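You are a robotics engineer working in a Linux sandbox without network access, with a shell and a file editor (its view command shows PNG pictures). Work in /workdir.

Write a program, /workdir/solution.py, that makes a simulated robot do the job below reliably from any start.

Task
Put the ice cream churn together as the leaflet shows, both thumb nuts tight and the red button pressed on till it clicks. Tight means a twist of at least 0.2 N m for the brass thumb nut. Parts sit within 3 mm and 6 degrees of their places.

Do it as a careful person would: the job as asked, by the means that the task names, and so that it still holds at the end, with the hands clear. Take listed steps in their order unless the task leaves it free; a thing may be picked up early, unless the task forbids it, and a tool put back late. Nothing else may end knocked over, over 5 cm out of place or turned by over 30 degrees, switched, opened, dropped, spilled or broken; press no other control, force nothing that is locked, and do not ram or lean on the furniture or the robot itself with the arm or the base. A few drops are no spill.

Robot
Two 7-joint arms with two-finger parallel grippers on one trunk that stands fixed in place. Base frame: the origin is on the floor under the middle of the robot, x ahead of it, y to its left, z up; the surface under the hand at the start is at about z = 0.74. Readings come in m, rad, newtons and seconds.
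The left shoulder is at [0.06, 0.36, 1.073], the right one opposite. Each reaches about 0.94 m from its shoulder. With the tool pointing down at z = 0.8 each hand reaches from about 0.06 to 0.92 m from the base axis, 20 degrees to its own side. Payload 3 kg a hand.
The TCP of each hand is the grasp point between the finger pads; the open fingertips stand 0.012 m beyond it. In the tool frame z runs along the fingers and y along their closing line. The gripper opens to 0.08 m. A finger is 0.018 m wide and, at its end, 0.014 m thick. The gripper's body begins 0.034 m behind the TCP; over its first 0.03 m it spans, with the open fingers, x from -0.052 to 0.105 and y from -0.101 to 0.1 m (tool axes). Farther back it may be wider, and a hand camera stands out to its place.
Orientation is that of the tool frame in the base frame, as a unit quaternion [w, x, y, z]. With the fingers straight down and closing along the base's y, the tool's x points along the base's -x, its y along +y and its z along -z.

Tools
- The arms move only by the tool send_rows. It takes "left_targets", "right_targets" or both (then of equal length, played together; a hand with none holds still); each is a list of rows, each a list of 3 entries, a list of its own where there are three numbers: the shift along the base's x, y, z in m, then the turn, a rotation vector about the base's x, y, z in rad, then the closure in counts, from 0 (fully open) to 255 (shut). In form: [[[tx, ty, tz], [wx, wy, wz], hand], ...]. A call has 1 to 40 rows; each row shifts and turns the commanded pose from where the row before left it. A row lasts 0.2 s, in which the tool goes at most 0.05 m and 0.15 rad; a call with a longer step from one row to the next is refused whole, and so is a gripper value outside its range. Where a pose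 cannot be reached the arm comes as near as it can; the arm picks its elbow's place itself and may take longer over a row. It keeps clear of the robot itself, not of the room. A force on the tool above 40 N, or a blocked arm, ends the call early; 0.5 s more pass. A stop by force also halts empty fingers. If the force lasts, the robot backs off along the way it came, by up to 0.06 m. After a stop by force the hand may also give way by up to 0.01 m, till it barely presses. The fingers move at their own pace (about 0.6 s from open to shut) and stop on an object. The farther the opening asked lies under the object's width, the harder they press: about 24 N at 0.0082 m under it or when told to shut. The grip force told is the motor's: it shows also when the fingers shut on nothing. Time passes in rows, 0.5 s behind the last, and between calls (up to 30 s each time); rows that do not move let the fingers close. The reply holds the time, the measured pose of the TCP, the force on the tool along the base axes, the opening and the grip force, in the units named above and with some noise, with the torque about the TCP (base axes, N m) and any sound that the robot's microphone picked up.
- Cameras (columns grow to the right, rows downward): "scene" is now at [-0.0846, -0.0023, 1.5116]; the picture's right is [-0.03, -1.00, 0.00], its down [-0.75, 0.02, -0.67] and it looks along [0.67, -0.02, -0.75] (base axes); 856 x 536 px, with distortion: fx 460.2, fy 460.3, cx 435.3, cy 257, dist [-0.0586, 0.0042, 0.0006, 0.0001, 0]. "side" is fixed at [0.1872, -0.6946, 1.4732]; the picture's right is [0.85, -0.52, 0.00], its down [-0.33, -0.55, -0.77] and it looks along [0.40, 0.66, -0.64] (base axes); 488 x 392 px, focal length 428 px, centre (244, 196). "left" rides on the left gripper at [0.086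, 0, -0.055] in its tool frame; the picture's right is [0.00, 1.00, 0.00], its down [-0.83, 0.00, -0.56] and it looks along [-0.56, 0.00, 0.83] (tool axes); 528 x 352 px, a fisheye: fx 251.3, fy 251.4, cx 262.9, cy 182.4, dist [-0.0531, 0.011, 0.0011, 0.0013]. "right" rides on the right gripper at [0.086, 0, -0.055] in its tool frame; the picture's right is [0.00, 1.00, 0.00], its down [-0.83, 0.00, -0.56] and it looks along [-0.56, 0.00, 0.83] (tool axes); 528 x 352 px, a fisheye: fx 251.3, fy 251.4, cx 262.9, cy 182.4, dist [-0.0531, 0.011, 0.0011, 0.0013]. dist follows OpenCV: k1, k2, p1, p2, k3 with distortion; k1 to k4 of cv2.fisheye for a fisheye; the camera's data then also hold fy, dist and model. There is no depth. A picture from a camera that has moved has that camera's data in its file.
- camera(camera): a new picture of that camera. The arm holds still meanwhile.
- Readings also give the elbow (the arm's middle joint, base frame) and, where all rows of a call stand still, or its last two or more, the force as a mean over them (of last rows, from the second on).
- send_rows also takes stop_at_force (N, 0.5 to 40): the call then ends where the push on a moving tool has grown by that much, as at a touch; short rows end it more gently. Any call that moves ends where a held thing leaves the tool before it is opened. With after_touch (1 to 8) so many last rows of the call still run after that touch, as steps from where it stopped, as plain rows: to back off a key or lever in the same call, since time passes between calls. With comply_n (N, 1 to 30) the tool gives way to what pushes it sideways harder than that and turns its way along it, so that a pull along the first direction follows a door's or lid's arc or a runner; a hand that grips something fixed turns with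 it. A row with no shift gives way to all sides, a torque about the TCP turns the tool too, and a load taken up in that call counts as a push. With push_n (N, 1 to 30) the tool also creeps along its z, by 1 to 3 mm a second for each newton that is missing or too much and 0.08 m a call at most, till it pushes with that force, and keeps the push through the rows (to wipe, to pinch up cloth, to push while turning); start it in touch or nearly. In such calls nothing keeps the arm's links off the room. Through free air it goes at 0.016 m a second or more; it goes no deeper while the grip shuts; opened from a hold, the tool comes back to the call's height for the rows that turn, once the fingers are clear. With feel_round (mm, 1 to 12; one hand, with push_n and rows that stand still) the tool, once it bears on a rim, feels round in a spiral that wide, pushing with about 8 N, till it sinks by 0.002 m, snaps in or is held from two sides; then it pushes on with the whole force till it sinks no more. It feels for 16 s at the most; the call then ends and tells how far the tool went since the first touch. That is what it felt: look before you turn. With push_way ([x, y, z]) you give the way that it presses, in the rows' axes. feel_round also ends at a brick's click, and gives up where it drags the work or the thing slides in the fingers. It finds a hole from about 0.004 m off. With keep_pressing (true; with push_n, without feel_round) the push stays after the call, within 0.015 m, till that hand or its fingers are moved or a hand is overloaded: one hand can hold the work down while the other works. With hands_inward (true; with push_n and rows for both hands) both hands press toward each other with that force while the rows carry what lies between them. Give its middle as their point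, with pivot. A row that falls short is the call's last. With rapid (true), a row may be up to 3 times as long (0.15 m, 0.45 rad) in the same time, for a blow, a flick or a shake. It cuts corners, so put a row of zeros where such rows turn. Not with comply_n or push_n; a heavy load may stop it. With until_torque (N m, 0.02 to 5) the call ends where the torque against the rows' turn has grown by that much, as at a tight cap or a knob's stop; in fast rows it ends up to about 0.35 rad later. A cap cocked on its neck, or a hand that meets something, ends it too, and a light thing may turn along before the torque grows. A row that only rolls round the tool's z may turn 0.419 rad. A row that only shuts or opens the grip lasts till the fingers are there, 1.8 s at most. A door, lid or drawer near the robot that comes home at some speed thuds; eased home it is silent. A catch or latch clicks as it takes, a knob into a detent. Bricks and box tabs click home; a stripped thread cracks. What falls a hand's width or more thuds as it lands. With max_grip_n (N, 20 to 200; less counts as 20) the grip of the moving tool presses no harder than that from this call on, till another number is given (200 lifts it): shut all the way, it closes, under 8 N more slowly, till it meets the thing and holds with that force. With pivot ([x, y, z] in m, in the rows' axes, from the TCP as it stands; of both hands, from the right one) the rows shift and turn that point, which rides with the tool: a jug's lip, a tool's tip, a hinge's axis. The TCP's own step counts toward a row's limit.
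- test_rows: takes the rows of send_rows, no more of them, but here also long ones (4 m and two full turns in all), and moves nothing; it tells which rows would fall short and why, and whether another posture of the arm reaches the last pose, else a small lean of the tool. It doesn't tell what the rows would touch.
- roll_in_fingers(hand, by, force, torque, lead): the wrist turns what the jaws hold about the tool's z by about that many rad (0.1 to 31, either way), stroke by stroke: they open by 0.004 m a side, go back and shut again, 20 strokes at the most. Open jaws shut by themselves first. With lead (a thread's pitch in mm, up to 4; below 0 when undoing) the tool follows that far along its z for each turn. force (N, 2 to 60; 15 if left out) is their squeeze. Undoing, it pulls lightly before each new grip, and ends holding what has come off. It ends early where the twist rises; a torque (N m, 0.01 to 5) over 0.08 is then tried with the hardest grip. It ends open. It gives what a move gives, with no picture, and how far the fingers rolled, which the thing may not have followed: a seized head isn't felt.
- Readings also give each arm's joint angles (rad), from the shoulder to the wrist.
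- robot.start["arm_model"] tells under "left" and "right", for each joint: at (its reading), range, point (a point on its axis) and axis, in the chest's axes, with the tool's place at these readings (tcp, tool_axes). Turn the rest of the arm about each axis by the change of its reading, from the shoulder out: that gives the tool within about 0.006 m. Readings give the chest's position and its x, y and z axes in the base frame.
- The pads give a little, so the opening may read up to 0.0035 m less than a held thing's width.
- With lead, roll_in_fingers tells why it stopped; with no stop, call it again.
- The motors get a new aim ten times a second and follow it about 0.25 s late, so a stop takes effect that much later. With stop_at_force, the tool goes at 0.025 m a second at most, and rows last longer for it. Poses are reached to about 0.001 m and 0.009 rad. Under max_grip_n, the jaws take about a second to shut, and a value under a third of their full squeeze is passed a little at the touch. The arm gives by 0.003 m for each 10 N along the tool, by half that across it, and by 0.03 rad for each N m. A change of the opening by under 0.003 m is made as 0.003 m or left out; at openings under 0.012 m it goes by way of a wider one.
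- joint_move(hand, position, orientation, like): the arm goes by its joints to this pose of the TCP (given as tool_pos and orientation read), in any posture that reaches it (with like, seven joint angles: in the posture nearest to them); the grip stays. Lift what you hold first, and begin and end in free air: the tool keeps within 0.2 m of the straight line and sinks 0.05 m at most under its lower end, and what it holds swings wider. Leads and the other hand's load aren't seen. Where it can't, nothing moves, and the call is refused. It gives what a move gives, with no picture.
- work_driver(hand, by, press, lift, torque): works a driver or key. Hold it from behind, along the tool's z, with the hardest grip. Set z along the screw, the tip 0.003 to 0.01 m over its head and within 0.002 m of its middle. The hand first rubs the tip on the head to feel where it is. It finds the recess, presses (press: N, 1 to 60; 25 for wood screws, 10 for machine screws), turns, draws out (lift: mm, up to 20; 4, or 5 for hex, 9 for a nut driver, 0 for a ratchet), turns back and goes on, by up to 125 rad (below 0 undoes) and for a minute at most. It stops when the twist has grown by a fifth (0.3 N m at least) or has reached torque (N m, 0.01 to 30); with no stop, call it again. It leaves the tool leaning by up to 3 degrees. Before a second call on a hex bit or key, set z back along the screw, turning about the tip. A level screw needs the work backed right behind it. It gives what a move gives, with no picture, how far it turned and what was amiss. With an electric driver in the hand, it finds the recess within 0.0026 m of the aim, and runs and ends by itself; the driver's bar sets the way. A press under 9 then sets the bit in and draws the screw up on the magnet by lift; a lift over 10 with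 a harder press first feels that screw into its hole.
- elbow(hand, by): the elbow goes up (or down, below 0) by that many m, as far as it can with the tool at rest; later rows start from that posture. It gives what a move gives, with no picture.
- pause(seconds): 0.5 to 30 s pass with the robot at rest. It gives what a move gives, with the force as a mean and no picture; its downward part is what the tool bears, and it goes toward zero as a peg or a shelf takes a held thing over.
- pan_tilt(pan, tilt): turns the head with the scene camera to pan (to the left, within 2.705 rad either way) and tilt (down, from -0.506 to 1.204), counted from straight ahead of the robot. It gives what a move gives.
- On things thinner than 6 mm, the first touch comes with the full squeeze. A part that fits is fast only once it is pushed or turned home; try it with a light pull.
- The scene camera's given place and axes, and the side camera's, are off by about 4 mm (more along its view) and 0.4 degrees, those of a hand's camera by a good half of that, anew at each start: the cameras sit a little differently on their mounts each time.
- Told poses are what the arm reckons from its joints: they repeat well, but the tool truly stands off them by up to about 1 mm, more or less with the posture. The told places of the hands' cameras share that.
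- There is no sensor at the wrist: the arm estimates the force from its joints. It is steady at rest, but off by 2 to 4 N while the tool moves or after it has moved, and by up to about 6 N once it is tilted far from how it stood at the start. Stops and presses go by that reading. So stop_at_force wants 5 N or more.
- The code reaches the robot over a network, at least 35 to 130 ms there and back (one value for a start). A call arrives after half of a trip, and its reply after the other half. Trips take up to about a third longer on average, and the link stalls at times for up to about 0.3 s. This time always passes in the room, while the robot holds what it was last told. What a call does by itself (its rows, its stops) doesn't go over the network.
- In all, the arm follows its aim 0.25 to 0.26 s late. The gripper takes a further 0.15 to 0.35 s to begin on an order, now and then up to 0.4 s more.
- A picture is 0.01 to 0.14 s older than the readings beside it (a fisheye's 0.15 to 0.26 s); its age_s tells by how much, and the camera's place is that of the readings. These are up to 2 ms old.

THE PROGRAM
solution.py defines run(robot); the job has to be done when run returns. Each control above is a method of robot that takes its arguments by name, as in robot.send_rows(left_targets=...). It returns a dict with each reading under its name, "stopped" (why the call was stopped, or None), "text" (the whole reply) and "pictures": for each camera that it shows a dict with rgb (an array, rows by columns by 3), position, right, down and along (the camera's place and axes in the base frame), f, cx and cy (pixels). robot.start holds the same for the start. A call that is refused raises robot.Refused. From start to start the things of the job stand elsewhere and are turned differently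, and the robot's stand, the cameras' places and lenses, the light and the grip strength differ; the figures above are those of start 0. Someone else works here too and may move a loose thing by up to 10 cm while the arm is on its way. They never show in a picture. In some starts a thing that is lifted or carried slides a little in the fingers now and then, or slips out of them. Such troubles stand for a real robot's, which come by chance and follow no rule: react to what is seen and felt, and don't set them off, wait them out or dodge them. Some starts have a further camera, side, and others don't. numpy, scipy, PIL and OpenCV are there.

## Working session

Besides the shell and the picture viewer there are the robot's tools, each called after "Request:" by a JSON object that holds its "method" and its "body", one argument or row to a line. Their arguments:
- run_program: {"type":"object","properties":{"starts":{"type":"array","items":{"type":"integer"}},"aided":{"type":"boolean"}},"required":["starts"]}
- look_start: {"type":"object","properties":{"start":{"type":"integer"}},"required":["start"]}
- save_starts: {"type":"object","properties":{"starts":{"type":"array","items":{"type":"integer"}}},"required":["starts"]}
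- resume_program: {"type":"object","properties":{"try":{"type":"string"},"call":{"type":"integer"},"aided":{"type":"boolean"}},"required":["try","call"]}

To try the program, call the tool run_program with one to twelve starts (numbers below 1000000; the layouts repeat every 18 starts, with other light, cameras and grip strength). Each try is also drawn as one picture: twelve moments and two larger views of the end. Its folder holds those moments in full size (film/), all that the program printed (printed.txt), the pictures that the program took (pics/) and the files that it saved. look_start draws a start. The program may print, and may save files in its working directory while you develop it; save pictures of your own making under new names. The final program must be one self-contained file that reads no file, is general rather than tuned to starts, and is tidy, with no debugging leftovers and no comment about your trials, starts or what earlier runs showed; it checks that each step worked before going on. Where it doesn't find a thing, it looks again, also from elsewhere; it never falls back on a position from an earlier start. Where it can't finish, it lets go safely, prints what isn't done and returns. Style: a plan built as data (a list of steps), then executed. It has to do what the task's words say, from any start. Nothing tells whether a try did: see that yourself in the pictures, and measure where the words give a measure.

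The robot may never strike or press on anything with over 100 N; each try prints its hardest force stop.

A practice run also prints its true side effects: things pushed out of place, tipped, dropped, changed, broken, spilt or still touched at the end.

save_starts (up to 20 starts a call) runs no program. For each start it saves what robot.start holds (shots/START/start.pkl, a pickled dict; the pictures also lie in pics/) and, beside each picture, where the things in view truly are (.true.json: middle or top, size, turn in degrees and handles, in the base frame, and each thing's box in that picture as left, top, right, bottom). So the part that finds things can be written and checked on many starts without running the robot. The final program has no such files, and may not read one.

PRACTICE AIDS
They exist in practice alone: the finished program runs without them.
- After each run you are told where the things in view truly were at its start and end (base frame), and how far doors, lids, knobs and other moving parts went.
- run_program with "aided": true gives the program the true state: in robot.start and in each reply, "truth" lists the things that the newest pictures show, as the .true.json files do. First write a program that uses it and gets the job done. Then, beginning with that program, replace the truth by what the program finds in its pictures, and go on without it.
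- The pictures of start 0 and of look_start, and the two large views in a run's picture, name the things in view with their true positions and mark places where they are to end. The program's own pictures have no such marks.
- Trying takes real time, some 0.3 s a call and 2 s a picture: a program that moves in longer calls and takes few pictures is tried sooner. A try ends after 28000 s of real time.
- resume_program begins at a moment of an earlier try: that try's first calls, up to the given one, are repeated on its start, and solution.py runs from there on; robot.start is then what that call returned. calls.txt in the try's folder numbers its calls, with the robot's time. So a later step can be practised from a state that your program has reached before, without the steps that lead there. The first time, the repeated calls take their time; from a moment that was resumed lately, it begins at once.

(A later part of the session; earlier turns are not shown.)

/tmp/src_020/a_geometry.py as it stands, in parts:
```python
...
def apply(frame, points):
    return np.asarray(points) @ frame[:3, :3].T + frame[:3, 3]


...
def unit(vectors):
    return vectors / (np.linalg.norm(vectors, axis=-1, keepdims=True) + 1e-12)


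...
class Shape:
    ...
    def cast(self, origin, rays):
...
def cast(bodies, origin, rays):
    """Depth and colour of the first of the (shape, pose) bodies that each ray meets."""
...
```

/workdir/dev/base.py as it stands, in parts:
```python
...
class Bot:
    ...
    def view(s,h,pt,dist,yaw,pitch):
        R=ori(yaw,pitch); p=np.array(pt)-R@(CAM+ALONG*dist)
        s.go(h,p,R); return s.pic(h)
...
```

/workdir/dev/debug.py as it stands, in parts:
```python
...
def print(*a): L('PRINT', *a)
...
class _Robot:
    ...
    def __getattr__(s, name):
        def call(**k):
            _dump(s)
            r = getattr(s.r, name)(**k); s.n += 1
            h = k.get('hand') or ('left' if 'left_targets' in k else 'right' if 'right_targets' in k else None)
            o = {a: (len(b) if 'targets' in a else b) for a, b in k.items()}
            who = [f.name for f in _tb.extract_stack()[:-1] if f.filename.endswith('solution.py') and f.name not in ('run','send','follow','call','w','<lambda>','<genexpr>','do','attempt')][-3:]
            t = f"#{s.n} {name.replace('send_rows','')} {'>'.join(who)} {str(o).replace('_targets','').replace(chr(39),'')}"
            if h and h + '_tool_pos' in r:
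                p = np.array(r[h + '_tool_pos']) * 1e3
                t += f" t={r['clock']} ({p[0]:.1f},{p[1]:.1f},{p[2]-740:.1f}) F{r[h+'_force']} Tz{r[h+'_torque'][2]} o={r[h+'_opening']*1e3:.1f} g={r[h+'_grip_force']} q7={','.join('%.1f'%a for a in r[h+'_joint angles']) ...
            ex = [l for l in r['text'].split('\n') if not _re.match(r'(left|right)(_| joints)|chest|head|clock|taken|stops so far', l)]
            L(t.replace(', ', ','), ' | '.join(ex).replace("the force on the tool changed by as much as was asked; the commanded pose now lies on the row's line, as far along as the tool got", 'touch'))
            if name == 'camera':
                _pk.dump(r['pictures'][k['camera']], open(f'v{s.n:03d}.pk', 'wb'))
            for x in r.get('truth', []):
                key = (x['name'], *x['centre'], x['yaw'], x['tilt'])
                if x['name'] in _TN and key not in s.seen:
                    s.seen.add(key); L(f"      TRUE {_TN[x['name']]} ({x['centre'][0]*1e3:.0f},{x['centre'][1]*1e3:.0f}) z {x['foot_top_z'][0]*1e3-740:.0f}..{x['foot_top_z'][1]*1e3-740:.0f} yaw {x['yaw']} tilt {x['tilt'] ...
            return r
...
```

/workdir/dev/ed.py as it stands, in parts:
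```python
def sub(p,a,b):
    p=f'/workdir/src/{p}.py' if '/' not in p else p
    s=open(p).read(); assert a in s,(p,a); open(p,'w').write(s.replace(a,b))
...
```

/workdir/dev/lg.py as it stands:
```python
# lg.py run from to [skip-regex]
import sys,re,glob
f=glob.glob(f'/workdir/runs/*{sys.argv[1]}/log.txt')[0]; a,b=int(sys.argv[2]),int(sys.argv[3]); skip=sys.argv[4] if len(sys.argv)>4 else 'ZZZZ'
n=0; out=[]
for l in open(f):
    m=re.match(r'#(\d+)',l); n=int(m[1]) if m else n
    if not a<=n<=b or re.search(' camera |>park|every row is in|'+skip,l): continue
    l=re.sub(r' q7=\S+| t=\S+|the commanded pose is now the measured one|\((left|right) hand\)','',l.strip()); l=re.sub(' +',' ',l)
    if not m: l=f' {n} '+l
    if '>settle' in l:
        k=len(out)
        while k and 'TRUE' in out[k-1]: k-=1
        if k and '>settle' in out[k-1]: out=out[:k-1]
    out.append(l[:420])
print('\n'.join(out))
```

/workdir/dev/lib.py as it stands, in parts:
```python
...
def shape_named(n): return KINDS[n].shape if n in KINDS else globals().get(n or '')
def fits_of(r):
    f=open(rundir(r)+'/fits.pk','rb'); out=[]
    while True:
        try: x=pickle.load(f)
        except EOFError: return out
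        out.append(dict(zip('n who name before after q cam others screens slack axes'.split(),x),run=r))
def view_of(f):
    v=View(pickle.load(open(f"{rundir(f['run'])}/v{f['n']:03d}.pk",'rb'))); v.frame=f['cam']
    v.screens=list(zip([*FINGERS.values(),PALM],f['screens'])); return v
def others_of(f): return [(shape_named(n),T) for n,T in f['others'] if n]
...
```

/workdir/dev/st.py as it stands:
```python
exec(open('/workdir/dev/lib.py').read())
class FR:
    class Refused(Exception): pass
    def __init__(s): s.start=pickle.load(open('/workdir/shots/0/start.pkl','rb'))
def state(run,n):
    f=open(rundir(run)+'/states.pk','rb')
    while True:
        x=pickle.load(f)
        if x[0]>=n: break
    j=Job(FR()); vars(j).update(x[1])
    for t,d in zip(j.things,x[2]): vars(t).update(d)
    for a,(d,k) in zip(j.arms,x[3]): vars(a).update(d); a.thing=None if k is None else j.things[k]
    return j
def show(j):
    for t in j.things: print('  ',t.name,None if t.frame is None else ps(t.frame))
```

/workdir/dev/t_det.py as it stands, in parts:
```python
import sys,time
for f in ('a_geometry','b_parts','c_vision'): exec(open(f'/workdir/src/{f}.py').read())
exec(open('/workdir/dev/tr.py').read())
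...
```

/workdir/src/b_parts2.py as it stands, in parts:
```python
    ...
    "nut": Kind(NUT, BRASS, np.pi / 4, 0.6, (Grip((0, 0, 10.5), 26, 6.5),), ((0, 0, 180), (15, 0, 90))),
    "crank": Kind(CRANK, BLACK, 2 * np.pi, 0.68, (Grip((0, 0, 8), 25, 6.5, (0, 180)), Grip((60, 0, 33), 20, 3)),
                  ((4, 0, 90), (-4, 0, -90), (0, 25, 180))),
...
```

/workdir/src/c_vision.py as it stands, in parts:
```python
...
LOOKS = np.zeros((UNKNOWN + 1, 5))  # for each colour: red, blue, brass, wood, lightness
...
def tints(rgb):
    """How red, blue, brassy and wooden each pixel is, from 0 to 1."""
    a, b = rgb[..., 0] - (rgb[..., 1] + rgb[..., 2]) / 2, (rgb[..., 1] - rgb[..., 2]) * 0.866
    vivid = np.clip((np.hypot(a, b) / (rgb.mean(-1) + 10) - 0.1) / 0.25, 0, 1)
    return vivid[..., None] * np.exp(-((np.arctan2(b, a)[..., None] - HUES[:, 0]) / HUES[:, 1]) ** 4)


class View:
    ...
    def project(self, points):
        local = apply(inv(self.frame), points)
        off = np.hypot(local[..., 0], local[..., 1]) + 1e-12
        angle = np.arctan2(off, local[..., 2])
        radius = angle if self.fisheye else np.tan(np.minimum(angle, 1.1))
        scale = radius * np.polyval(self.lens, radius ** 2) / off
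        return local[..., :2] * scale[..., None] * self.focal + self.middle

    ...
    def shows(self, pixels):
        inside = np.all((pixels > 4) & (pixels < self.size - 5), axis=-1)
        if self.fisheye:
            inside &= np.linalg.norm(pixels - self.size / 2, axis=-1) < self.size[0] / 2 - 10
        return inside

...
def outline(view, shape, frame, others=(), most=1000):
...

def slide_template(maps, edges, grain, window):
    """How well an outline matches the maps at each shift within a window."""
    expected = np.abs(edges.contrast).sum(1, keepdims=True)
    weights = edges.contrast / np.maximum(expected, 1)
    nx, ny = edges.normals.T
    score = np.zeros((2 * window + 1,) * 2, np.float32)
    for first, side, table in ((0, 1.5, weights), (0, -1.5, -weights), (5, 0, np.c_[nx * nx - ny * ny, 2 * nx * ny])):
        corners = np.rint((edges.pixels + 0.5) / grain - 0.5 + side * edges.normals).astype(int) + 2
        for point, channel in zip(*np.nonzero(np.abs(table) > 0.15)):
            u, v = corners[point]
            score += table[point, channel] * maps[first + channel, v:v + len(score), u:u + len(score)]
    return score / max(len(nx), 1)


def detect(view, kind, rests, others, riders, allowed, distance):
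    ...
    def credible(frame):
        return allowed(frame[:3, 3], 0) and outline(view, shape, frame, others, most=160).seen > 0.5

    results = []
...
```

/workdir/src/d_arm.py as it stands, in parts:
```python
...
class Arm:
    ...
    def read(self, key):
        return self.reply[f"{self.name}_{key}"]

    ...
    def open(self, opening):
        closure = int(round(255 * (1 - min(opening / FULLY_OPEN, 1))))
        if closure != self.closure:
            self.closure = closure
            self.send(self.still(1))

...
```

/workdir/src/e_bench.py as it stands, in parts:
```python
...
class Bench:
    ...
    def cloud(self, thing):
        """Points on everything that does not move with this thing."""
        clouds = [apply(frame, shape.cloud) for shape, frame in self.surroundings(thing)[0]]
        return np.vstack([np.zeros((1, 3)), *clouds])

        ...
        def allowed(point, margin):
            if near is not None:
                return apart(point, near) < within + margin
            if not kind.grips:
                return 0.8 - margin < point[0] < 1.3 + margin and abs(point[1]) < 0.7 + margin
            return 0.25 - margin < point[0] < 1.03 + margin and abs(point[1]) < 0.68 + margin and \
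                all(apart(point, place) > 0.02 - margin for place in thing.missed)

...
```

```bash
cd /workdir && cat dev/lib.py dev/ov.py; for s in 1 3 5; do awk '/^#/{n=$1; w=$2" "$3} /detect crank|fit refine crank/{print n, w, $0}' runs/024_start$s/log.txt | cut -c1-140 | head -8; done
```

```text
import sys,glob,pickle,os
for f in sorted(glob.glob('/workdir/src/*.py')): exec(open(f).read())
np.set_printoptions(precision=2, suppress=True, linewidth=200)
def ps(T): return f"({T[0,3]*1e3:.1f},{T[1,3]*1e3:.1f},{T[2,3]*1e3-740:.1f}) yaw {np.degrees(yaw_of(T)):.1f} tilt {np.degrees(tilt_of(T)):.1f}"
def rundir(r): return glob.glob(f'/workdir/runs/*{r}')[0]
def shape_named(n): return KINDS[n].shape if n in KINDS else globals().get(n or '')
def fits_of(r):
    f=open(rundir(r)+'/fits.pk','rb'); out=[]
    while True:
        try: x=pickle.load(f)
        except EOFError: return out
        out.append(dict(zip('n who name before after q cam others screens slack axes'.split(),x),run=r))
def view_of(f):
    v=View(pickle.load(open(f"{rundir(f['run'])}/v{f['n']:03d}.pk",'rb'))); v.frame=f['cam']
    v.screens=list(zip([*FINGERS.values(),PALM],f['screens'])); return v
def others_of(f): return [(shape_named(n),T) for n,T in f['others'] if n]
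def draw(v,bodies,box=None,sc=2,fingers=True,gam=.75):
    x0,y0,x1,y1=box or (0,0,*v.size)
    im=cv2.resize(np.pad(v.rgb,((200,200),(200,200),(0,0)))[y0+200:y1+200,x0+200:x1+200],None,fx=sc,fy=sc,interpolation=cv2.INTER_CUBIC).clip(0,255)
    im=(255*(im/255)**gam).astype(np.uint8)[...,::-1].copy()
    cols=[(0,255,0),(0,255,255),(255,255,0),(255,0,255),(0,128,255),(255,255,255)]
    scr=v.screens
    for k,(s,T) in enumerate(bodies+(scr[:2] if fingers else [])):
        v.screens=[b for b in scr if b[1] is not T]
        e=outline(v,s,T,[b for b in bodies if b[1] is not T])
        for p in e.pixels: cv2.circle(im,tuple(np.rint(((p-(x0,y0)+.5)*sc-.5)*16).astype(int).tolist()),int(8+2*sc),cols[k%6],-1,cv2.LINE_AA,4)
    v.screens=scr
    return im
def tile(ims,cols,out='/workdir/view/a.png'):
    H=max(i.shape[0] for i in ims);W=max(i.shape[1] for i in ims)
    ims=[np.pad(i,((0,H-i.shape[0]),(0,W-i.shape[1]),(0,0))) for i in ims]
    while len(ims)%cols: ims.append(ims[0]*0)
    cv2.imwrite(out,np.vstack([np.hstack(ims[i:i+cols]) for i in range(0,len(ims),cols)]))
# ov.py cols run:n[:x0:y0:x1:y1:scale][r] ...   overlay of the last fit made on picture n (r: raw)
exec(open('/workdir/dev/lib.py').read())
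cv2.imwrite('/workdir/view/a.png',np.zeros((8,8,3),np.uint8))
ims=[]
for a in sys.argv[2:]:
    raw=a.endswith('r'); r,n,*b=a.rstrip('r').split(':'); b=list(map(int,b))
    r=r.replace('/','_start')
    n=min((int(f[-7:-3].strip('v')) for f in glob.glob(rundir(r)+'/v*.pk')),key=lambda k:abs(k-int(n)-.1))
    F=[f for f in fits_of(r) if f['n']==n]
    if F and not raw: f=F[-1]; v=view_of(f); B=[(shape_named(f['name']),f['after'])]+others_of(f)
    else: v=View(pickle.load(open(f'{rundir(r)}/v{n:03d}.pk','rb'))); B=[]
    im=draw(v,B,b[:4] if len(b)>1 else None,b[-1] if b else 1); cv2.putText(im,r.split('start')[1]+':%d'%n,(3,15),0,.5,(0,255,255),1); ims.append(im)
tile(ims,int(sys.argv[1]))
#4 camera get_ready>find>survey     detect crank 4.0s 0.49 (703.8,-233.0,0.0) yaw -80.5 tilt 0.0; 0.48 (703.7,-233.1,0.0) yaw -80.7 tilt 0.0
#6 camera get_ready>find>look     detect crank 6.6s 0.97 (692.8,80.2,0.0) yaw -70.7 tilt 0.0; 0.47 (397.0,-84.3,0.0) yaw -85.9 tilt 0.0
#8 camera inspect>look_at>look     detect crank 0.5s 0.24 (700.2,42.8,0.0) yaw 90.6 tilt 0.0; 0.21 (706.3,47.2,0.0) yaw 101.6 tilt 0.0
#8 camera inspect>look_at>look     detect crank 2.3s 0.92 (692.3,82.2,0.0) yaw -70.2 tilt 0.0; 0.49 (699.9,85.0,0.0) yaw -78.2 tilt 0.0
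#10 camera inspect>look_at>look     fit refine crank q=0.77 (691.9,83.7,-0.7) yaw -70.5 tilt 0.0 d=[-0.3  1.4 -0.7] r=[ 0.   0.  -0.4]
#10 camera inspect>look_at>look     detect crank 5.7s 0.77 (691.9,83.7,0.0) yaw -70.5 tilt 0.0; 0.54 (716.3,42.1,14.0) yaw 106.7 tilt 94.2
#12 camera trace>look_at>look     detect crank 24.7s 0.68 (692.3,82.5,0.0) yaw -70.1 tilt 0.0; 0.68 (692.3,82.5,0.0) yaw -70.1 tilt 0.0
#16 camera fetch>find>survey     detect crank 16.2s 0.57 (743.0,32.0,19.7) yaw -178.9 tilt 152.8; 0.55 (307.6,429.3,13.0) yaw -132.3 tilt 90
#4 camera get_ready>find>survey     detect crank 3.7s 0.88 (610.2,273.7,0.0) yaw 86.3 tilt 0.0; 0.88 (610.3,273.7,0.0) yaw 86.4 tilt 0.0
#26 camera move>take>look     fit refine crank q=0.96 (609.1,273.3,-1.0) yaw 86.2 tilt 0.0 d=[-1.1 -0.4 -1. ] r=[ 0.  -0.  -0.1]
#29 camera move>take>look     fit refine crank q=0.96 (608.2,273.2,-0.3) yaw 86.2 tilt 0.0 d=[-0.9 -0.1 -0.3] r=[-0. -0. -0.]
#42 camera inspect>look_at>look     fit refine crank q=0.30 (624.0,277.6,12.0) yaw 84.4 tilt 84.1 d=[ 0.6  1.2 -0.5] r=[ 21.6  -7.2 -16.3]
#42 camera inspect>look_at>look     detect crank 6.1s 0.76 (630.8,281.9,12.9) yaw 110.9 tilt 87.0; 0.76 (630.8,281.9,12.9) yaw 110.9 tilt 87
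#44 camera trace>look_at>look     detect crank 19.8s 0.66 (630.9,282.1,14.1) yaw 111.2 tilt 87.5; 0.59 (428.4,162.0,13.0) yaw -148.6 tilt 90
#48 camera fetch>find>survey     detect crank 16.0s 0.74 (895.6,-46.7,13.3) yaw 7.7 tilt 91.3; 0.58 (380.7,474.8,13.0) yaw 45.6 tilt 90.1
#50 camera fetch>find>look     detect crank 27.8s 0.62 (297.0,93.9,13.0) yaw 33.8 tilt 90.3; 0.58 (942.6,-457.2,19.4) yaw 75.3 tilt 156.3
#4 camera get_ready>find>survey     detect crank 4.7s 0.96 (556.1,-105.8,0.0) yaw -103.5 tilt 0.0; 0.96 (556.1,-105.8,0.0) yaw -103.4 tilt 0
#9 camera make_room>take>look     detect crank 0.8s 0.12 (548.0,-129.5,0.0) yaw -114.1 tilt 0.0
#9 camera make_room>take>look     detect crank 2.3s 0.60 (552.3,-97.9,0.0) yaw -102.1 tilt 0.0; 0.59 (489.5,-123.2,0.0) yaw -33.4 tilt 0.0
#24 camera move>take>look     fit refine crank q=0.18 (559.6,-104.3,0.0) yaw -106.8 tilt 0.0 d=[3.5 1.5 0. ] r=[-0.  -0.  -3.3]
#24 camera move>take>look     detect crank 1.3s 0.79 (553.1,-97.1,0.0) yaw -102.5 tilt 0.0; 0.79 (553.1,-97.1,0.0) yaw -102.5 tilt 0.0
#27 camera move>take>look     fit refine crank q=0.76 (553.0,-96.7,-0.1) yaw -102.5 tilt 0.0 d=[-0.2  0.4 -0.1] r=[-0. -0.  0.]
#27 camera move>take>look     detect crank 1.6s 0.73 (553.0,-96.6,0.0) yaw -102.5 tilt 0.0; 0.73 (553.0,-96.6,0.0) yaw -102.5 tilt 0.0
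#42 camera inspect>look_at>look     fit refine crank q=0.63 (556.1,-189.9,12.3) yaw 120.6 tilt 78.2 d=[-1.2 -1.  -0.1] r=[-3.6 -5.8 -0.7]
```

```bash
cd /workdir && cat src/a_geometry.py src/b_parts.py
```

```text
"""Assembles the hand-crank ice cream churn in the order that its leaflet shows."""
import itertools
from dataclasses import dataclass, field

import cv2
import numpy as np
from scipy.spatial import Delaunay, cKDTree
from scipy.spatial.transform import Rotation

MM = 0.001
TABLE_Z = 0.74
UP = np.array([0.0, 0.0, 1.0])
DOWN = np.diag([-1.0, 1.0, -1.0])  # the tool with its fingers straight down


# ---------------------------------------------------------------- poses

def pose(position=(0, 0, 0), rotation=np.eye(3)):
    frame = np.eye(4)
    frame[:3, :3], frame[:3, 3] = rotation, position
    return frame


def rot(x=0.0, y=0.0, z=0.0):
    return cv2.Rodrigues(np.array([x, y, z], float))[0]


def rotvec(rotation):
    return Rotation.from_matrix(rotation[:3, :3]).as_rotvec()


def inv(frame):
    return pose(-frame[:3, :3].T @ frame[:3, 3], frame[:3, :3].T)


def apply(frame, points):
    return np.asarray(points) @ frame[:3, :3].T + frame[:3, 3]


def shifted(frame, shift):
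    return pose(frame[:3, 3] + shift, frame[:3, :3])


def at_height(frame, height):
    return shifted(frame, (height - frame[2, 3]) * UP)


def apart(a, b):
    """The level distance between two points or poses."""
    return np.linalg.norm(np.subtract(*(p[:2, 3] if np.ndim(p) == 2 else p[:2] for p in (a, b))))


def unit(vectors):
    return vectors / (np.linalg.norm(vectors, axis=-1, keepdims=True) + 1e-12)


def wrap(angle, period=2 * np.pi):
    return (angle + period / 2) % period - period / 2


def yaw_of(frame):
    return np.arctan2(frame[1, 0], frame[0, 0])


def tilt_of(frame):
    return np.arccos(np.clip(frame[2, 2], -1, 1))


def upright(frame):
    return pose(frame[:3, 3], rot(z=yaw_of(frame)))


def untwisted(frame, like, period):
    """The frame turned about its own z, as far as a thing's symmetry allows, to lie most like another."""
    relative = frame[:3, :3].T @ like[:3, :3]
    twist = np.arctan2(relative[1, 0] - relative[0, 1], relative[0, 0] + relative[1, 1])
    return frame @ pose(rotation=rot(z=twist - wrap(twist, period) if period else twist))


# ---------------------------------------------------------------- solid models

NOTHING, RED, BLUE, BRASS, WOOD, LINING, BLACK, WHITE, PALE, STEEL, SHINY, HOLE, UNKNOWN = range(13)


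def ring(radius, x=0.0, sides=24):
    """A polygon that follows a circle as closely as it can."""
    angles = (np.arange(sides) + 0.5) * 2 * np.pi / sides
    radius = radius * (1 + (np.pi / sides) ** 2 / 3)
    return np.column_stack([x + radius * np.cos(angles), radius * np.sin(angles)])


def rect(x0, x1, y0, y1):
    return np.array([[x1, y0], [x1, y1], [x0, y1], [x0, y0]], float)


def oblong(x0, radius0, x1, radius1):
    near, far = ring(radius0, x0, 16), ring(radius1, x1, 16)
    return np.vstack([far[:4], near[4:12], far[12:]])


class Loft:
    """A convex block between two level outlines, given in mm. Its weight says how much its edges count."""

    def __init__(self, colour, z0, z1, low, high=None, top=None, weight=1.0):
        n = len(low)
        self.weights = np.full(3 * n, weight)
        high = low if high is None else high
        low, high = (np.column_stack([p, np.full(n, z)]) * MM for p, z in ((low, z0), (high, z1)))
        normals = np.vstack([unit(np.cross(np.roll(low, -1, 0) - low, high - low)), -UP, UP])
        self.planes = np.column_stack([normals, -np.sum(normals * np.vstack([low, low[0], high[0]]), 1)])
        self.colours = np.array([colour] * (n + 1) + [top or colour])
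        self.corners = np.vstack([low, high])
        self.starts = np.vstack([low, high, low])
        self.ends = np.vstack([np.roll(low, -1, 0), np.roll(high, -1, 0), high])
        side = np.arange(n)
        self.faces = np.column_stack([np.tile(side, 3), np.r_[[n] * n, [n + 1] * n, np.roll(side, 1)]])

    def wall(self, spacing):
        """Points spread over the sides."""
        def spread(a, b):
            return np.linspace(a, b, 2 + int(np.linalg.norm(b - a, axis=-1).max() / spacing))

        n = len(self.corners) // 2
        columns = np.vstack([spread(self.starts[[k, n + k]], self.ends[[k, n + k]])[:-1] for k in range(n)])
        return spread(columns[:, 0], columns[:, 1]).reshape(-1, 3)

    def span(self, origin, rays):
        """Where rays enter and leave the block, and the colour at each end."""
        slope = rays @ self.planes[:, :3].T.astype(np.float32) + np.float32(1e-12)
        reach = -(self.planes @ np.append(origin, 1)).astype(np.float32) / slope
        entries, exits = np.where(slope < 0, reach, -np.inf), np.where(slope < 0, np.inf, reach)
        first, last, each = entries.argmax(1), exits.argmin(1), np.arange(len(rays))
        return entries[each, first], exits[each, last], self.colours[first], self.colours[last]


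class Shape:
    """A rigid thing made of lofts; a pair of lofts is a block and its bore."""

    def __init__(self, *solids, spacing=5 * MM):
        self.solids = [s if isinstance(s, tuple) else (s, None) for s in solids]
        lofts = [(loft, loft is bore) for block, bore in self.solids for loft in (block, bore) if loft]
        self.starts = np.vstack([loft.starts for loft, _ in lofts])
        self.ends = np.vstack([loft.ends for loft, _ in lofts])
        self.sides = np.vstack([loft.planes[loft.faces] for loft, _ in lofts])
        self.hollow = np.concatenate([[is_bore] * len(loft.starts) for loft, is_bore in lofts])
        self.sharp = np.sum(self.sides[:, 0, :3] * self.sides[:, 1, :3], 1) < 0.6
        self.weights = np.concatenate([loft.weights for loft, _ in lofts])
        self.corners = np.vstack([block.corners for block, _ in self.solids])
        self.cloud = np.vstack([loft.corners if is_bore else loft.wall(spacing) for loft, is_bore in lofts])
        self.centre = (self.corners.min(0) + self.corners.max(0)) / 2
        self.radius = np.linalg.norm(self.corners - self.centre, axis=1).max()

    def cast(self, origin, rays):
        depth, colour = np.full(len(rays), np.inf), np.full(len(rays), NOTHING)
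        rays = rays.astype(np.float32)
        for block, bore in self.solids:
            near, far, shade, _ = block.span(origin, rays)
            if bore:
                start, end, _, lining = bore.span(origin, rays)
                inside = (start < near + 1e-5) & (near < end)
                near, shade = np.where(inside, end, near), np.where(inside, lining, shade)
            hit = (near > 0) & (near < far - 1e-5) & (near < depth)
            depth[hit], colour[hit] = near[hit], shade[hit]
        return depth, colour

    def height_in(self, frame):
        """How far its lowest point is over the table."""
        return apply(frame, self.corners)[:, 2].min() - TABLE_Z

    def grounded(self, frame):
        return shifted(frame, -self.height_in(frame) * UP)

    def edges_from(self, eye, count):
        """Points spread over the outlines and creases as the eye sees them, with their tangents."""
        facing = self.sides @ np.append(eye, 1) > 0
        outer = (facing[:, 0] != facing[:, 1]) | (self.sharp & facing[:, 0])
        shown = np.where(self.hollow, self.sharp, outer)
        starts, spans = self.starts[shown], (self.ends - self.starts)[shown]
        sizes = self.weights[shown] * np.linalg.norm(spans, axis=1) / np.linalg.norm(starts - eye, axis=1)
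        along = (np.arange(count) + 0.5) * sizes.sum() / count
        edge = np.searchsorted(np.cumsum(sizes), along)
        share = 1 - (np.cumsum(sizes)[edge] - along) / sizes[edge]
        return starts[edge] + share[:, None] * spans[edge], unit(spans[edge])


def cast(bodies, origin, rays):
    """Depth and colour of the first of the (shape, pose) bodies that each ray meets."""
    depth, colour = np.full(len(rays), np.inf), np.full(len(rays), NOTHING)
    for shape, frame in bodies:
        towards = apply(frame, shape.centre) - origin
        near = np.flatnonzero(towards @ towards - (rays @ towards) ** 2 < shape.radius ** 2)
        if len(near):
            found, shade = shape.cast(apply(inv(frame), origin), rays[near] @ frame[:3, :3])
            first = found < depth[near]
            depth[near[first]], colour[near[first]] = found[first], shade[first]
    return depth, colour


# ---------------------------------------------------------------- the churn and its surroundings (mm)

STUD_X = 94


def tube(colour, z0, z1, radius, bore, sides=24, top=None):
    return Loft(colour, z0, z1, ring(radius, 0, sides), top=top), Loft(HOLE, z0, z1, ring(bore, 0, sides))


def ear(side):
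    stud = ring(2.9, side * STUD_X, 12)
    return [Loft(RED, 115, 125.8, rect(*sorted((side * 79, side * 105.7)), -12.4, 12.4), weight=3),
            Loft(STEEL, 125.8, 148, stud, weight=3),
            Loft(STEEL, 148, 150, stud, ring(2, side * STUD_X, 12), weight=2)]


def pail_shape():
    return Shape((Loft(WOOD, 0, 126, ring(70.3, 0, 40), ring(81.7, 0, 40)),
                  Loft(LINING, 12, 126, ring(62.5, 0, 40), ring(73, 0, 40))),
                 (Loft(LINING, 12, 24, ring(50.5, 0, 32), top=SHINY), Loft(LINING, 12, 24, ring(45.8, 0, 32))),
                 *ear(1), *ear(-1))


def paddle_shape():
    solids = [Loft(PALE, 0, 133, ring(6.1, 0, 12), weight=2), Loft(PALE, 133, 154, rect(-4, 4, -4, 4), weight=3),
              Loft(PALE, 154, 162.5, ring(3.05, 0, 12), weight=3)]
    for z0, z1, start, end in ((0, 9, -38.5, 38.5), (61.8, 69.6, -38.5, 38.5), (9, 61.8, 31.3, 38.5),
                               (9, 61.8, -38.5, -31.3), (31.5, 38.5, -22, 22)):
        solids += [Loft(PALE, z0, z1, rect(start, end, -1.9, 1.9)), Loft(PALE, z0, z1, rect(-1.9, 1.9, start, end))]
    return Shape(*solids)


def bridge_shape():
    arms = [(Loft(RED, 0, 7.6, oblong(x0, 12.2, x1, 12.2)), Loft(HOLE, 0, 7.6, ring(3.6, hole, 12)))
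            for x0, x1, hole in ((20, 94.6, STUD_X), (-94.6, -20, -STUD_X))]
    hub = Loft(RED, 7.6, 25.4, ring(22.5), ring(19.9)), Loft(HOLE, 7.6, 25.4, ring(7))
    return Shape(*arms, tube(RED, 0, 7.6, 28, 7), hub)


def crank_shape():
    square = rect(-4.6, 4.6, -4.6, 4.6)
    return Shape((Loft(BLACK, 0, 15.5, ring(12.9)), Loft(HOLE, 0, 15.5, square, weight=2)),
                 (Loft(BLACK, 0, 6.7, oblong(0, 12.8, 60.2, 8.8)), Loft(HOLE, 0, 6.7, square)),
                 Loft(WOOD, 6.7, 29.2, ring(6.5, 60.2, 16), ring(10.3, 60.2, 16)),
                 Loft(WOOD, 29.2, 42, ring(10.3, 60.2, 16), ring(9.5, 60.2, 16)))


def nut_shape():
    angles = np.arange(8) * np.pi / 4
    lobes = 13.6 * np.column_stack([np.cos(angles), np.sin(angles)])
    return Shape(tube(BRASS, 0, 5.7, 7, 3.1, 12),
                 (Loft(BRASS, 5.7, 15.2, lobes), Loft(HOLE, 5.7, 15.2, ring(3.1, 0, 12), weight=2)))


def finger_shape(side):
    def section(half_width, inner, outer):
        return rect(-half_width, half_width, *sorted((side * inner, side * outer)))

    plate, root = section(8.75, 9.83, 15.05), section(10.5, 17.4, 27.08)
    return Shape(Loft(BLACK, -5.3, 9.2, section(8.75, 0.45, 9.83)), Loft(WHITE, -4.6, 9.2, plate),
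                 Loft(WHITE, -24.8, -4.6, root, plate), Loft(UNKNOWN, -34, -22.8, section(11, 5, 28)))


PAIL = pail_shape()
CAN = Shape((Loft(STEEL, 0, 88.5, ring(42.5, 0, 32), ring(42.8, 0, 32), top=SHINY),
             Loft(STEEL, 2, 88.5, ring(40.7, 0, 32))))
PADDLE = paddle_shape()
LID = Shape(tube(BLUE, 0, 7, 39.5, 6.7, 32), tube(BLUE, 7, 11, 45, 6.7, 32), tube(BLUE, 11, 28.2, 13.8, 6.7))
BRIDGE = bridge_shape()
NUT = nut_shape()
CRANK = crank_shape()
BUTTON = Shape((Loft(RED, 0, 13, ring(9.8)), Loft(HOLE, 0, 10, ring(3.3, 0, 12), weight=3)),
               Loft(RED, 13, 15.5, ring(9.8), ring(5.5)))
LEAFLET = Shape(Loft(PALE, 0, 265, rect(-96, -92, -210, 210), rect(39, 43, -210, 210)), spacing=16 * MM)
CARTON = Shape(Loft(BLUE, 0, 180, rect(-35, 35, -60, 60)), spacing=12 * MM)
CHURN = np.vstack([PAIL.cloud, PADDLE.corners + 16 * MM * UP, BRIDGE.cloud + 126 * MM * UP])  # the room it will take
FINGERS = {side: finger_shape(side) for side in (1, -1)}
PALM = Shape(Loft(UNKNOWN, -105, -33, rect(-21, 21, -102, 102)), spacing=0.05)
```

```bash
cd /workdir && python3 dev/ov.py 3 024/1:12r 024/1:18r 024/3:44r 024/3:42r 024/5:48r 024/5:48
```

```text
(no output)
```

View /workdir/view/a.png

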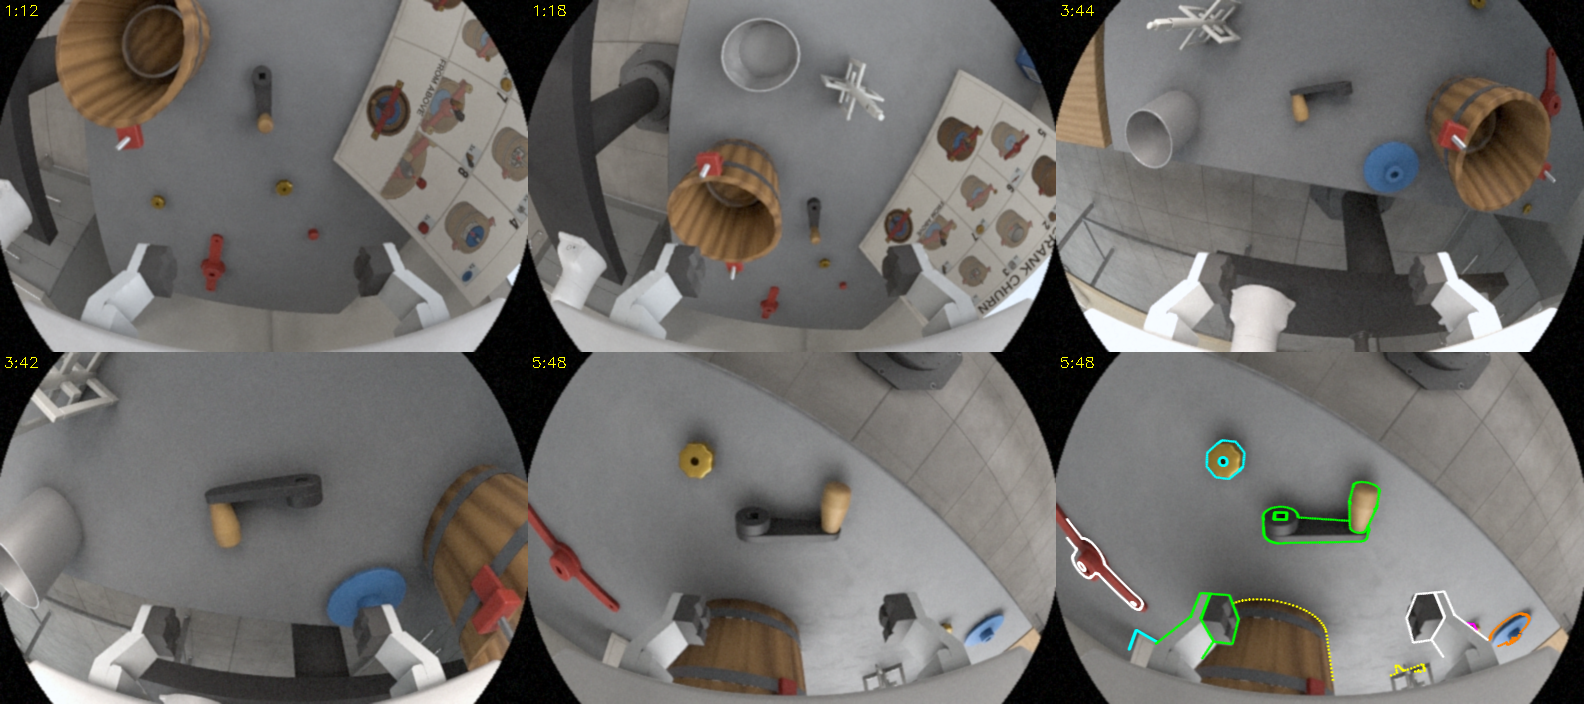

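```bash
cd /workdir && nproc && cat dev/t_scene.py dev/ed.py | head -60 && cat > /tmp/t_fill.py <<'E'
exec(open('/workdir/dev/lib.py').read())
import collections
def fill(view, shape, frame, others):
    points = apply(frame, shape.cloud[::len(shape.cloud) // 150 + 1])
    rays, pixels = unit(points - view.eye), view.project(points)
    depth, colour = cast([(shape, frame)], view.eye, rays)
    keep = (depth < cast([*others, *view.screens], view.eye, rays)[0]) & view.shows(pixels)
    u, v = np.rint(pixels[keep]).astype(int).T
    seen, wanted = tints(view.rgb[v, u]), LOOKS[colour[keep], :4]
    plain = wanted.sum(1) == 0
    return (seen * wanted).sum() / max(wanted.sum(), 1e-9) if wanted.sum() else np.nan, seen[plain].max(1).mean() if plain.any() else np.nan, wanted.sum()/max(keep.sum(),1)
R=collections.defaultdict(list)
for d in sorted(glob.glob('/workdir/runs/020_*')+glob.glob('/workdir/runs/024_*')+glob.glob('/workdir/runs/018_*')):
    r=os.path.basename(d)
    for f in fits_of(r):
        if f['who']=='refine' and f['q']>.6:
            try: R[f['name']].append((*fill(view_of(f),shape_named(f['name']),f['after'],others_of(f)),f['q']))
            except FileNotFoundError: pass
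for n,v in R.items():
    v=np.array(v); print(n,len(v),'tint',np.nanpercentile(v[:,0],[0,2,10,50]),'plain',np.nanpercentile(v[:,1],[50,90,98,100]),'share',np.percentile(v[:,2],[0,10,50]),'q',np.percentile(v[:,3],[2,10,50]))
E
python3 /tmp/t_fill.py 2>&1 | grep -v -i warn
```

```text
2
# detection of chosen kinds in the survey pictures of runs, against truth
exec(open('/workdir/dev/st.py').read())
import json,time
TN={'wooden churn pail':'pail','churn can':'can','churn paddle':'paddle','blue can lid':'lid','red churn bridge':'bridge','churn crank':'crank','brass thumb nut':'nut','red crank button':'button','churn leaflet':'leaflet'}
LF={3:(1.012,.164),4:(1.019,.042),5:(.989,-.113),12:(1.033,-.012),13:(1.071,-.113)}
_d=detect; last=[]
def detect(*a):
    r=_d(*a); last[:]=r; return r
seen=set()
for d in sorted(sum((glob.glob(f'/workdir/runs/{b}_*') for b in sys.argv[1:]),[]),key=lambda d:int(d.split('start')[1])):
    s=int(d.split('start')[1])
    if s in seen: continue
    seen.add(s); T=[]
    for f in glob.glob(f'/workdir/shots/{s%18}/pics/*.true.json'):
        x=json.load(open(f)); T+=[(TN.get(t['name']),t['centre'][:2]) for t in (x if isinstance(x,list) else x['things'])]
    if s%18 in LF: T.append(('leaflet',LF[s%18]))
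    v=View(pickle.load(open(sorted(glob.glob(d+'/v*.pk'))[0],'rb'))); j=Job(FR()); out=[]; t0=time.process_time()
    for t in j.things:
        ok=j.spot(v,t); err=lambda F:min([apart(apply(F,t.kind.shape.centre*(t.name!='leaflet')),np.array(c))*1e3 for n,c in T if n==t.name],default=-1)
        good=max([q for F,q in last if err(F)<30],default=0); bad=max([q for F,q in last if err(F)>=30],default=0)
        out.append(f"{t.name[:3]}{'' if ok and err(t.frame)<30 else '-' if not ok else '!!%d'%err(t.frame)} {good*100:.0f}/{bad*100:.0f}")
    print(s,' '.join(out),'%.0fs'%(time.process_time()-t0))
def sub(p,a,b):
    p=f'/workdir/src/{p}.py' if '/' not in p else p
    s=open(p).read(); assert a in s,(p,a); open(p,'w').write(s.replace(a,b))
def cut(p,a,b,new):
    p=f'/workdir/src/{p}.py' if '/' not in p else p
    s=open(p).read(); i=s.index(a); j=s.index(b,i+1) if b else len(s); open(p,'w').write(s[:i]+new+s[j:])
  return _nanquantile_unchecked(
pail 907 tint [0.66 0.75 0.78 0.85] plain [0.17 0.48 0.68 0.98] share [0.89 0.93 0.96] q [0.61 0.65 0.78]
can 46 tint [nan nan nan nan] plain [0. 0. 0. 0.] share [0. 0. 0.] q [0.84 0.86 0.92]
paddle 94 tint [nan nan nan nan] plain [0.   0.   0.   0.01] share [0. 0. 0.] q [0.7  0.79 0.94]
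lid 50 tint [0.91 0.93 0.99 1.  ] plain [1. 1. 1. 1.] share [0.94 0.95 0.95] q [0.79 0.84 0.92]
bridge 57 tint [0.95 0.97 0.99 1.  ] plain [1. 1. 1. 1.] share [0.9  0.91 0.93] q [0.89 0.92 0.96]
nut 155 tint [0.58 0.76 0.83 0.91] plain [0.86 0.95 0.98 1.  ] share [0.85 0.91 0.94] q [0.7  0.82 0.91]
crank 130 tint [0.6  0.64 0.67 0.74] plain [0.03 0.06 0.08 0.11] share [0.33 0.37 0.39] q [0.69 0.75 0.91]
button 49 tint [0.96 0.97 0.98 1.  ] plain [nan nan nan nan] share [1. 1. 1.] q [0.9  0.93 0.98]
```

```bash
cd /workdir && python3 - <<'E'
exec(open('dev/ed.py').read())
sub('c_vision','''def slide_template(''','''def has_its_colours(view, shape, frame, others):
    """Whether the picture has the shape's tints where the shape would be."""
    points = apply(frame, shape.cloud[::len(shape.cloud) // 150 + 1])
    rays, pixels = unit(points - view.eye), view.project(points)
    depth, colour = cast([(shape, frame)], view.eye, rays)
    shown = (depth < cast([*others, *view.screens], view.eye, rays)[0]) & view.shows(pixels)
    (u, v), wanted = np.rint(pixels[shown]).astype(int).T, LOOKS[colour[shown], :4]
    return np.sum(tints(view.rgb[v, u]) * wanted) >= 0.25 * wanted.sum()


def slide_template(''')
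sub('c_vision','''        return allowed(frame[:3, 3], 0) and outline(view, shape, frame, others, most=160).seen > 0.5
''','''        return allowed(frame[:3, 3], 0) and has_its_colours(view, shape, frame, others) and \\
            outline(view, shape, frame, others, most=160).seen > 0.5
''')
sub('b_parts2','2 * np.pi, 0.68,','2 * np.pi, 0.58,')
sub('/workdir/dev/debug.py',"key = (x['name'], *x['centre'], x['yaw'], x['tilt'])","x.setdefault('yaw', 0); x.setdefault('tilt', 0); key = (x['name'], *x['centre'], x['yaw'], x['tilt'])")
E
sed -i 's/^_d=detect/_h=has_its_colours\n_d=detect/' dev/t_scene.py; (python3 dev/t_scene.py 020 > /tmp/s1.txt &  python3 dev/t_scene.py 018 > /tmp/s2.txt; wait); cat /tmp/s1.txt; echo; cat /tmp/s2.txt
```

```text
0 pai 84/22 lea 89/74 car 59/0 lid 76/0 bri 99/22 can 76/53 pad 88/56 cra 95/41 nut 98/0 nut 97/34 but 98/0 12s
2 pai 82/0 lea!!34 70/71 car 59/0 lid 91/0 bri 97/0 can 87/51 pad 70/55 cra 97/50 nut 100/0 nut 100/0 but 97/0 10s
6 pai 86/24 lea 90/0 car 48/0 lid 86/0 bri 97/0 can 79/60 pad 90/41 cra 95/40 nut 96/0 nut 97/0 but 97/0 9s
7 pai 86/25 lea 81/0 car 47/0 lid 89/0 bri 95/20 can 82/69 pad 77/49 cra- 0/26 nut 88/0 nut- 0/0 but 100/100 9s
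8 pai 84/22 lea!!46 0/88 car 56/0 lid 99/0 bri 97/26 can 86/65 pad 82/58 cra 97/56 nut 100/0 nut 100/0 but 100/95 9s
9 pai 76/32 lea!!39 0/73 car 48/0 lid 91/0 bri 95/24 can 86/62 pad 84/56 cra 92/51 nut 100/0 nut 100/0 but 100/95 10s
10 pai 85/27 lea 80/0 car 48/0 lid 81/0 bri 99/0 can 81/60 pad 91/68 cra 77/0 nut 98/0 nut 100/0 but 100/100 10s
11 pai 73/23 lea 73/0 car 58/0 lid 86/0 bri 94/27 can 85/54 pad 94/58 cra 98/0 nut 98/0 nut- 0/0 but 100/95 10s
12 pai 86/25 lea 85/74 car 61/0 lid 97/0 bri 96/0 can 86/67 pad 83/53 cra 91/54 nut 98/0 nut 95/0 but 92/100 9s
15 pai 70/32 lea 81/0 car 48/0 lid 79/0 bri 98/28 can 89/49 pad 91/72 cra 93/45 nut 100/47 nut 100/47 but 97/100 10s
16 pai 91/20 lea 87/0 car 62/0 lid 84/0 bri 98/24 can 91/75 pad 83/58 cra 87/0 nut 100/0 nut- 100/0 but 100/100 10s
17 pai 83/26 lea 75/0 car 58/0 lid 76/0 bri 99/24 can 83/60 pad 87/59 cra 94/40 nut 100/38 nut- 100/38 but 100/100 12s

0 pai 84/25 lea 85/75 car 58/0 lid 76/0 bri 99/22 can 83/49 pad 87/52 cra 92/47 nut 100/0 nut 100/0 but 100/0 12s
1 pai 85/16 lea 79/68 car 62/0 lid 96/0 bri 96/0 can 88/46 pad 79/37 cra- 0/28 nut 100/0 nut 100/37 but 97/92 10s
2 pai 82/0 lea 81/69 car 57/0 lid 89/0 bri 97/0 can 82/47 pad 74/58 cra 96/52 nut 98/0 nut 95/0 but 100/100 10s
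3 pai 87/27 lea 89/69 car 45/0 lid 97/0 bri 96/28 can 91/67 pad 87/50 cra 88/54 nut 98/0 nut- 98/0 but 95/91 9s
4 pai 73/0 lea!!37 0/92 car 62/0 lid 81/0 bri 96/0 can 82/68 pad 89/49 cra 90/58 nut 100/0 nut 100/46 but 100/100 9s
5 pai 83/28 lea 83/69 car 61/0 lid 83/0 bri 98/28 can 85/57 pad 77/35 cra 96/38 nut 100/11 nut 97/11 but 98/100 11s
7 pai 84/28 lea 83/0 car 47/0 lid 83/0 bri 96/25 can 85/65 pad 84/51 cra- 0/33 nut 90/0 nut- 89/0 but 100/0 10s
12 pai 84/31 lea 86/74 car 59/0 lid 95/0 bri 96/23 can 85/64 pad 88/46 cra 86/55 nut 100/0 nut 96/0 but 100/100 9s
13 pai 80/28 lea 88/77 car 67/0 lid 83/0 bri 91/0 can 90/50 pad 91/51 cra 95/39 nut 100/0 nut 100/0 but 94/0 9s
14 pai 81/35 lea 82/67 car 56/0 lid 99/19 bri 95/28 can 95/58 pad- 0/60 cra 98/39 nut 98/18 nut 98/18 but 95/95 9s
16 pai 91/20 lea 87/0 car 62/0 lid 84/0 bri 98/24 can 91/75 pad 83/58 cra 87/0 nut 100/0 nut- 100/0 but 100/100 9s
17 pai 83/26 lea 78/0 car 49/0 lid 80/0 bri 99/23 can 88/55 pad 90/60 cra 94/42 nut 100/0 nut- 98/0 but 98/100 12s
```

```bash
cd /workdir && python3 dev/lg.py 024_start8 52 57 | cut -c1-330; echo; grep -E "^#(19|2[0-4]) " runs/024_start10/log.txt | cut -c1-420; echo; grep -E "^#(13[2-9]|14[0-2]) " runs/024_start3/log.txt | cut -c1-330
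```

```text
#55 fetch>take>travel {left: 40} (515.8,-174.6,93.6) F[-0.3,0.4,-0.1] Tz-0.07 o=80.0 g=0.1
 55 TRUE crank (551,-174) z 0..44 yaw 85.0 tilt 0
#56 fetch>take>travel {left: 2} (514.6,-173.8,57.0) F[-1.2,0.6,0.1] Tz-0.06 o=80.0 g=0.0 stopped in row 2 : the force on the tool passed its limit at 40 N (the readings are from after the stop); 
 56 TRUE crank (552,-174) z 0..44 yaw 85.0 tilt 0
 56 PRINT the left arm did not get there (stopped in row 2 : the force on the tool passed its limit at 40 N (the readings are from after the stop); )
#57 inspect>look_at>travel {left: 6} (504.7,-148.3,114.8) F[-0.4,0.4,-1.1] Tz-0.07 o=80.0 g=0.0

#19  move>set_down>travel {left: 24} t=53.0 (524.4,346.5,60.9) F[0.1,0.9,1.3] Tz-0.11 o=19.4 g=33.3 q7=1.9,1.7,-1.0,2.5,2.7,0.5,-3.6 left hand out of reach, approached as far as the arm can: row 21 (row 21: joint 2, 7 at its end (1 is at the shoulder); short by 0.003 m and 0.052 rad)
#20 camera move>set_down>look {camera: left} 
#21  topple>move>set_down {left: 3} t=54.0 (524.6,345.6,59.8) F[0.5,1.5,1.6] Tz-0.1 o=19.4 g=34.0 q7=1.9,1.7,-1.0,2.5,2.6,0.5,-3.6 left hand out of reach, approached as far as the arm can: row 1 (row 1: joint 2, 7 at its end (1 is at the shoulder); short by 0.009 m and 0.07 rad)
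#22 elbow move>set_down>raise_elbow {hand: left,by: 0.3} t=55.0 (524.6,345.7,59.9) F[0.6,1.6,1.7] Tz-0.1 o=19.4 g=33.7 q7=1.9,1.7,-1.0,2.5,2.6,0.5,-3.6 left hand out of reach, approached as far as the arm can: row 1
#23  put_back>set_down>travel {left: 19} t=57.0 (521.5,338.8,57.6) F[1.0,-0.3,1.2] Tz0.01 o=19.4 g=33.9 q7=1.7,1.4,-1.0,2.4,2.2,0.2,-3.3 the left forearm leant on something, up to 20 N | stopped in row 7 (left hand): the arm was blocked (forearm on something outside); the commanded pose is now the measured one
#24 test_rows move>first_reachable>can_follow {left: 6} every row is in reach

#132 test_rows move>first_reachable>can_follow {left: 8} left hand would fall short: row 1, 2, 3, 4, 5, 6, 7, 8 (row 1: joint 5, 6 at its end (1 is at the shoulder); short by 0.068 m and 0.541 rad; another posture of the arm reaches the last pose)
#133 test_rows move>first_reachable>can_follow {left: 8} left hand would fall short: row 1, 2, 3, 4, 5, 6, 7, 8 (row 1: joint 5, 6 at its end (1 is at the shoulder); short by 0.068 m and 0.541 rad; another posture of the arm reaches the last pose)
#134 test_rows move>first_reachable>can_follow {left: 12} every row is in reach
#135  move>take>travel {left: 27} t=902.4 (518.9,317.2,163.0) F[2.3,-1.5,-0.9] Tz-0.4 o=0.0 g=17.7 q7=-0.9,0.6,0.8,2.1,-2.9,-0.6,1.5 left hand out of reach, approached as far as the arm can: row 3 (row 3: joint 5, 6 at its end (1 is at the shoulder); short by 0.009 m and 0.0 rad)
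#136 elbow take>travel>raise_elbow {hand: left,by: 0.3} t=903.3 (519.0,316.9,162.9) F[2.3,-1.6,-0.9] Tz-0.39 o=0.0 g=17.7 q7=-0.9,0.6,0.8,2.1,-2.9,-0.6,1.5 left hand out of reach, approached as far as the arm can: row 1
#137 test_rows move>first_reachable>can_follow {left: 6} left hand would fall short: row 1, 2, 3, 4, 5, 6 (row 1: joint 5, 6 at its end (1 is at the shoulder); short by 0.226 m and 0.332 rad; another posture of the arm reaches the last pose)
#138 test_rows move>first_reachable>can_follow {left: 7} left hand would fall short: row 1, 2, 3, 4, 5, 6, 7 (row 1: joint 5, 6 at its end (1 is at the shoulder); short by 0.117 m and 0.524 rad; another posture of the arm reaches the last pose)
#139 test_rows move>first_reachable>can_follow {left: 6} left hand would fall short: row 1, 2, 3, 4, 5, 6 (row 1: joint 5, 6 at its end (1 is at the shoulder); short by 0.226 m and 0.332 rad; another posture of the arm reaches the last pose)
#140 test_rows move>first_reachable>can_follow {left: 8} left hand would fall short: row 1, 2, 3, 4, 5, 6, 7, 8 (row 1: joint 5, 6 at its end (1 is at the shoulder); short by 0.116 m and 0.593 rad; another posture of the arm reaches the last pose)
#141 test_rows move>first_reachable>can_follow {left: 6} left hand would fall short: row 1, 3, 4, 5, 6 (row 1: joint 5, 6 at its end (1 is at the shoulder); short by 0.179 m and 0.401 rad; another posture of the arm reaches the last pose)
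#142 test_rows move>first_reachable>can_follow {left: 10} left hand would fall short: row 1, 2, 3, 4, 5, 6, 7, 8, 9, 10 (row 1: joint 5, 6 at its end (1 is at the shoulder); short by 0.071 m and 0.454 rad; another posture of the arm reaches the last pose)
```

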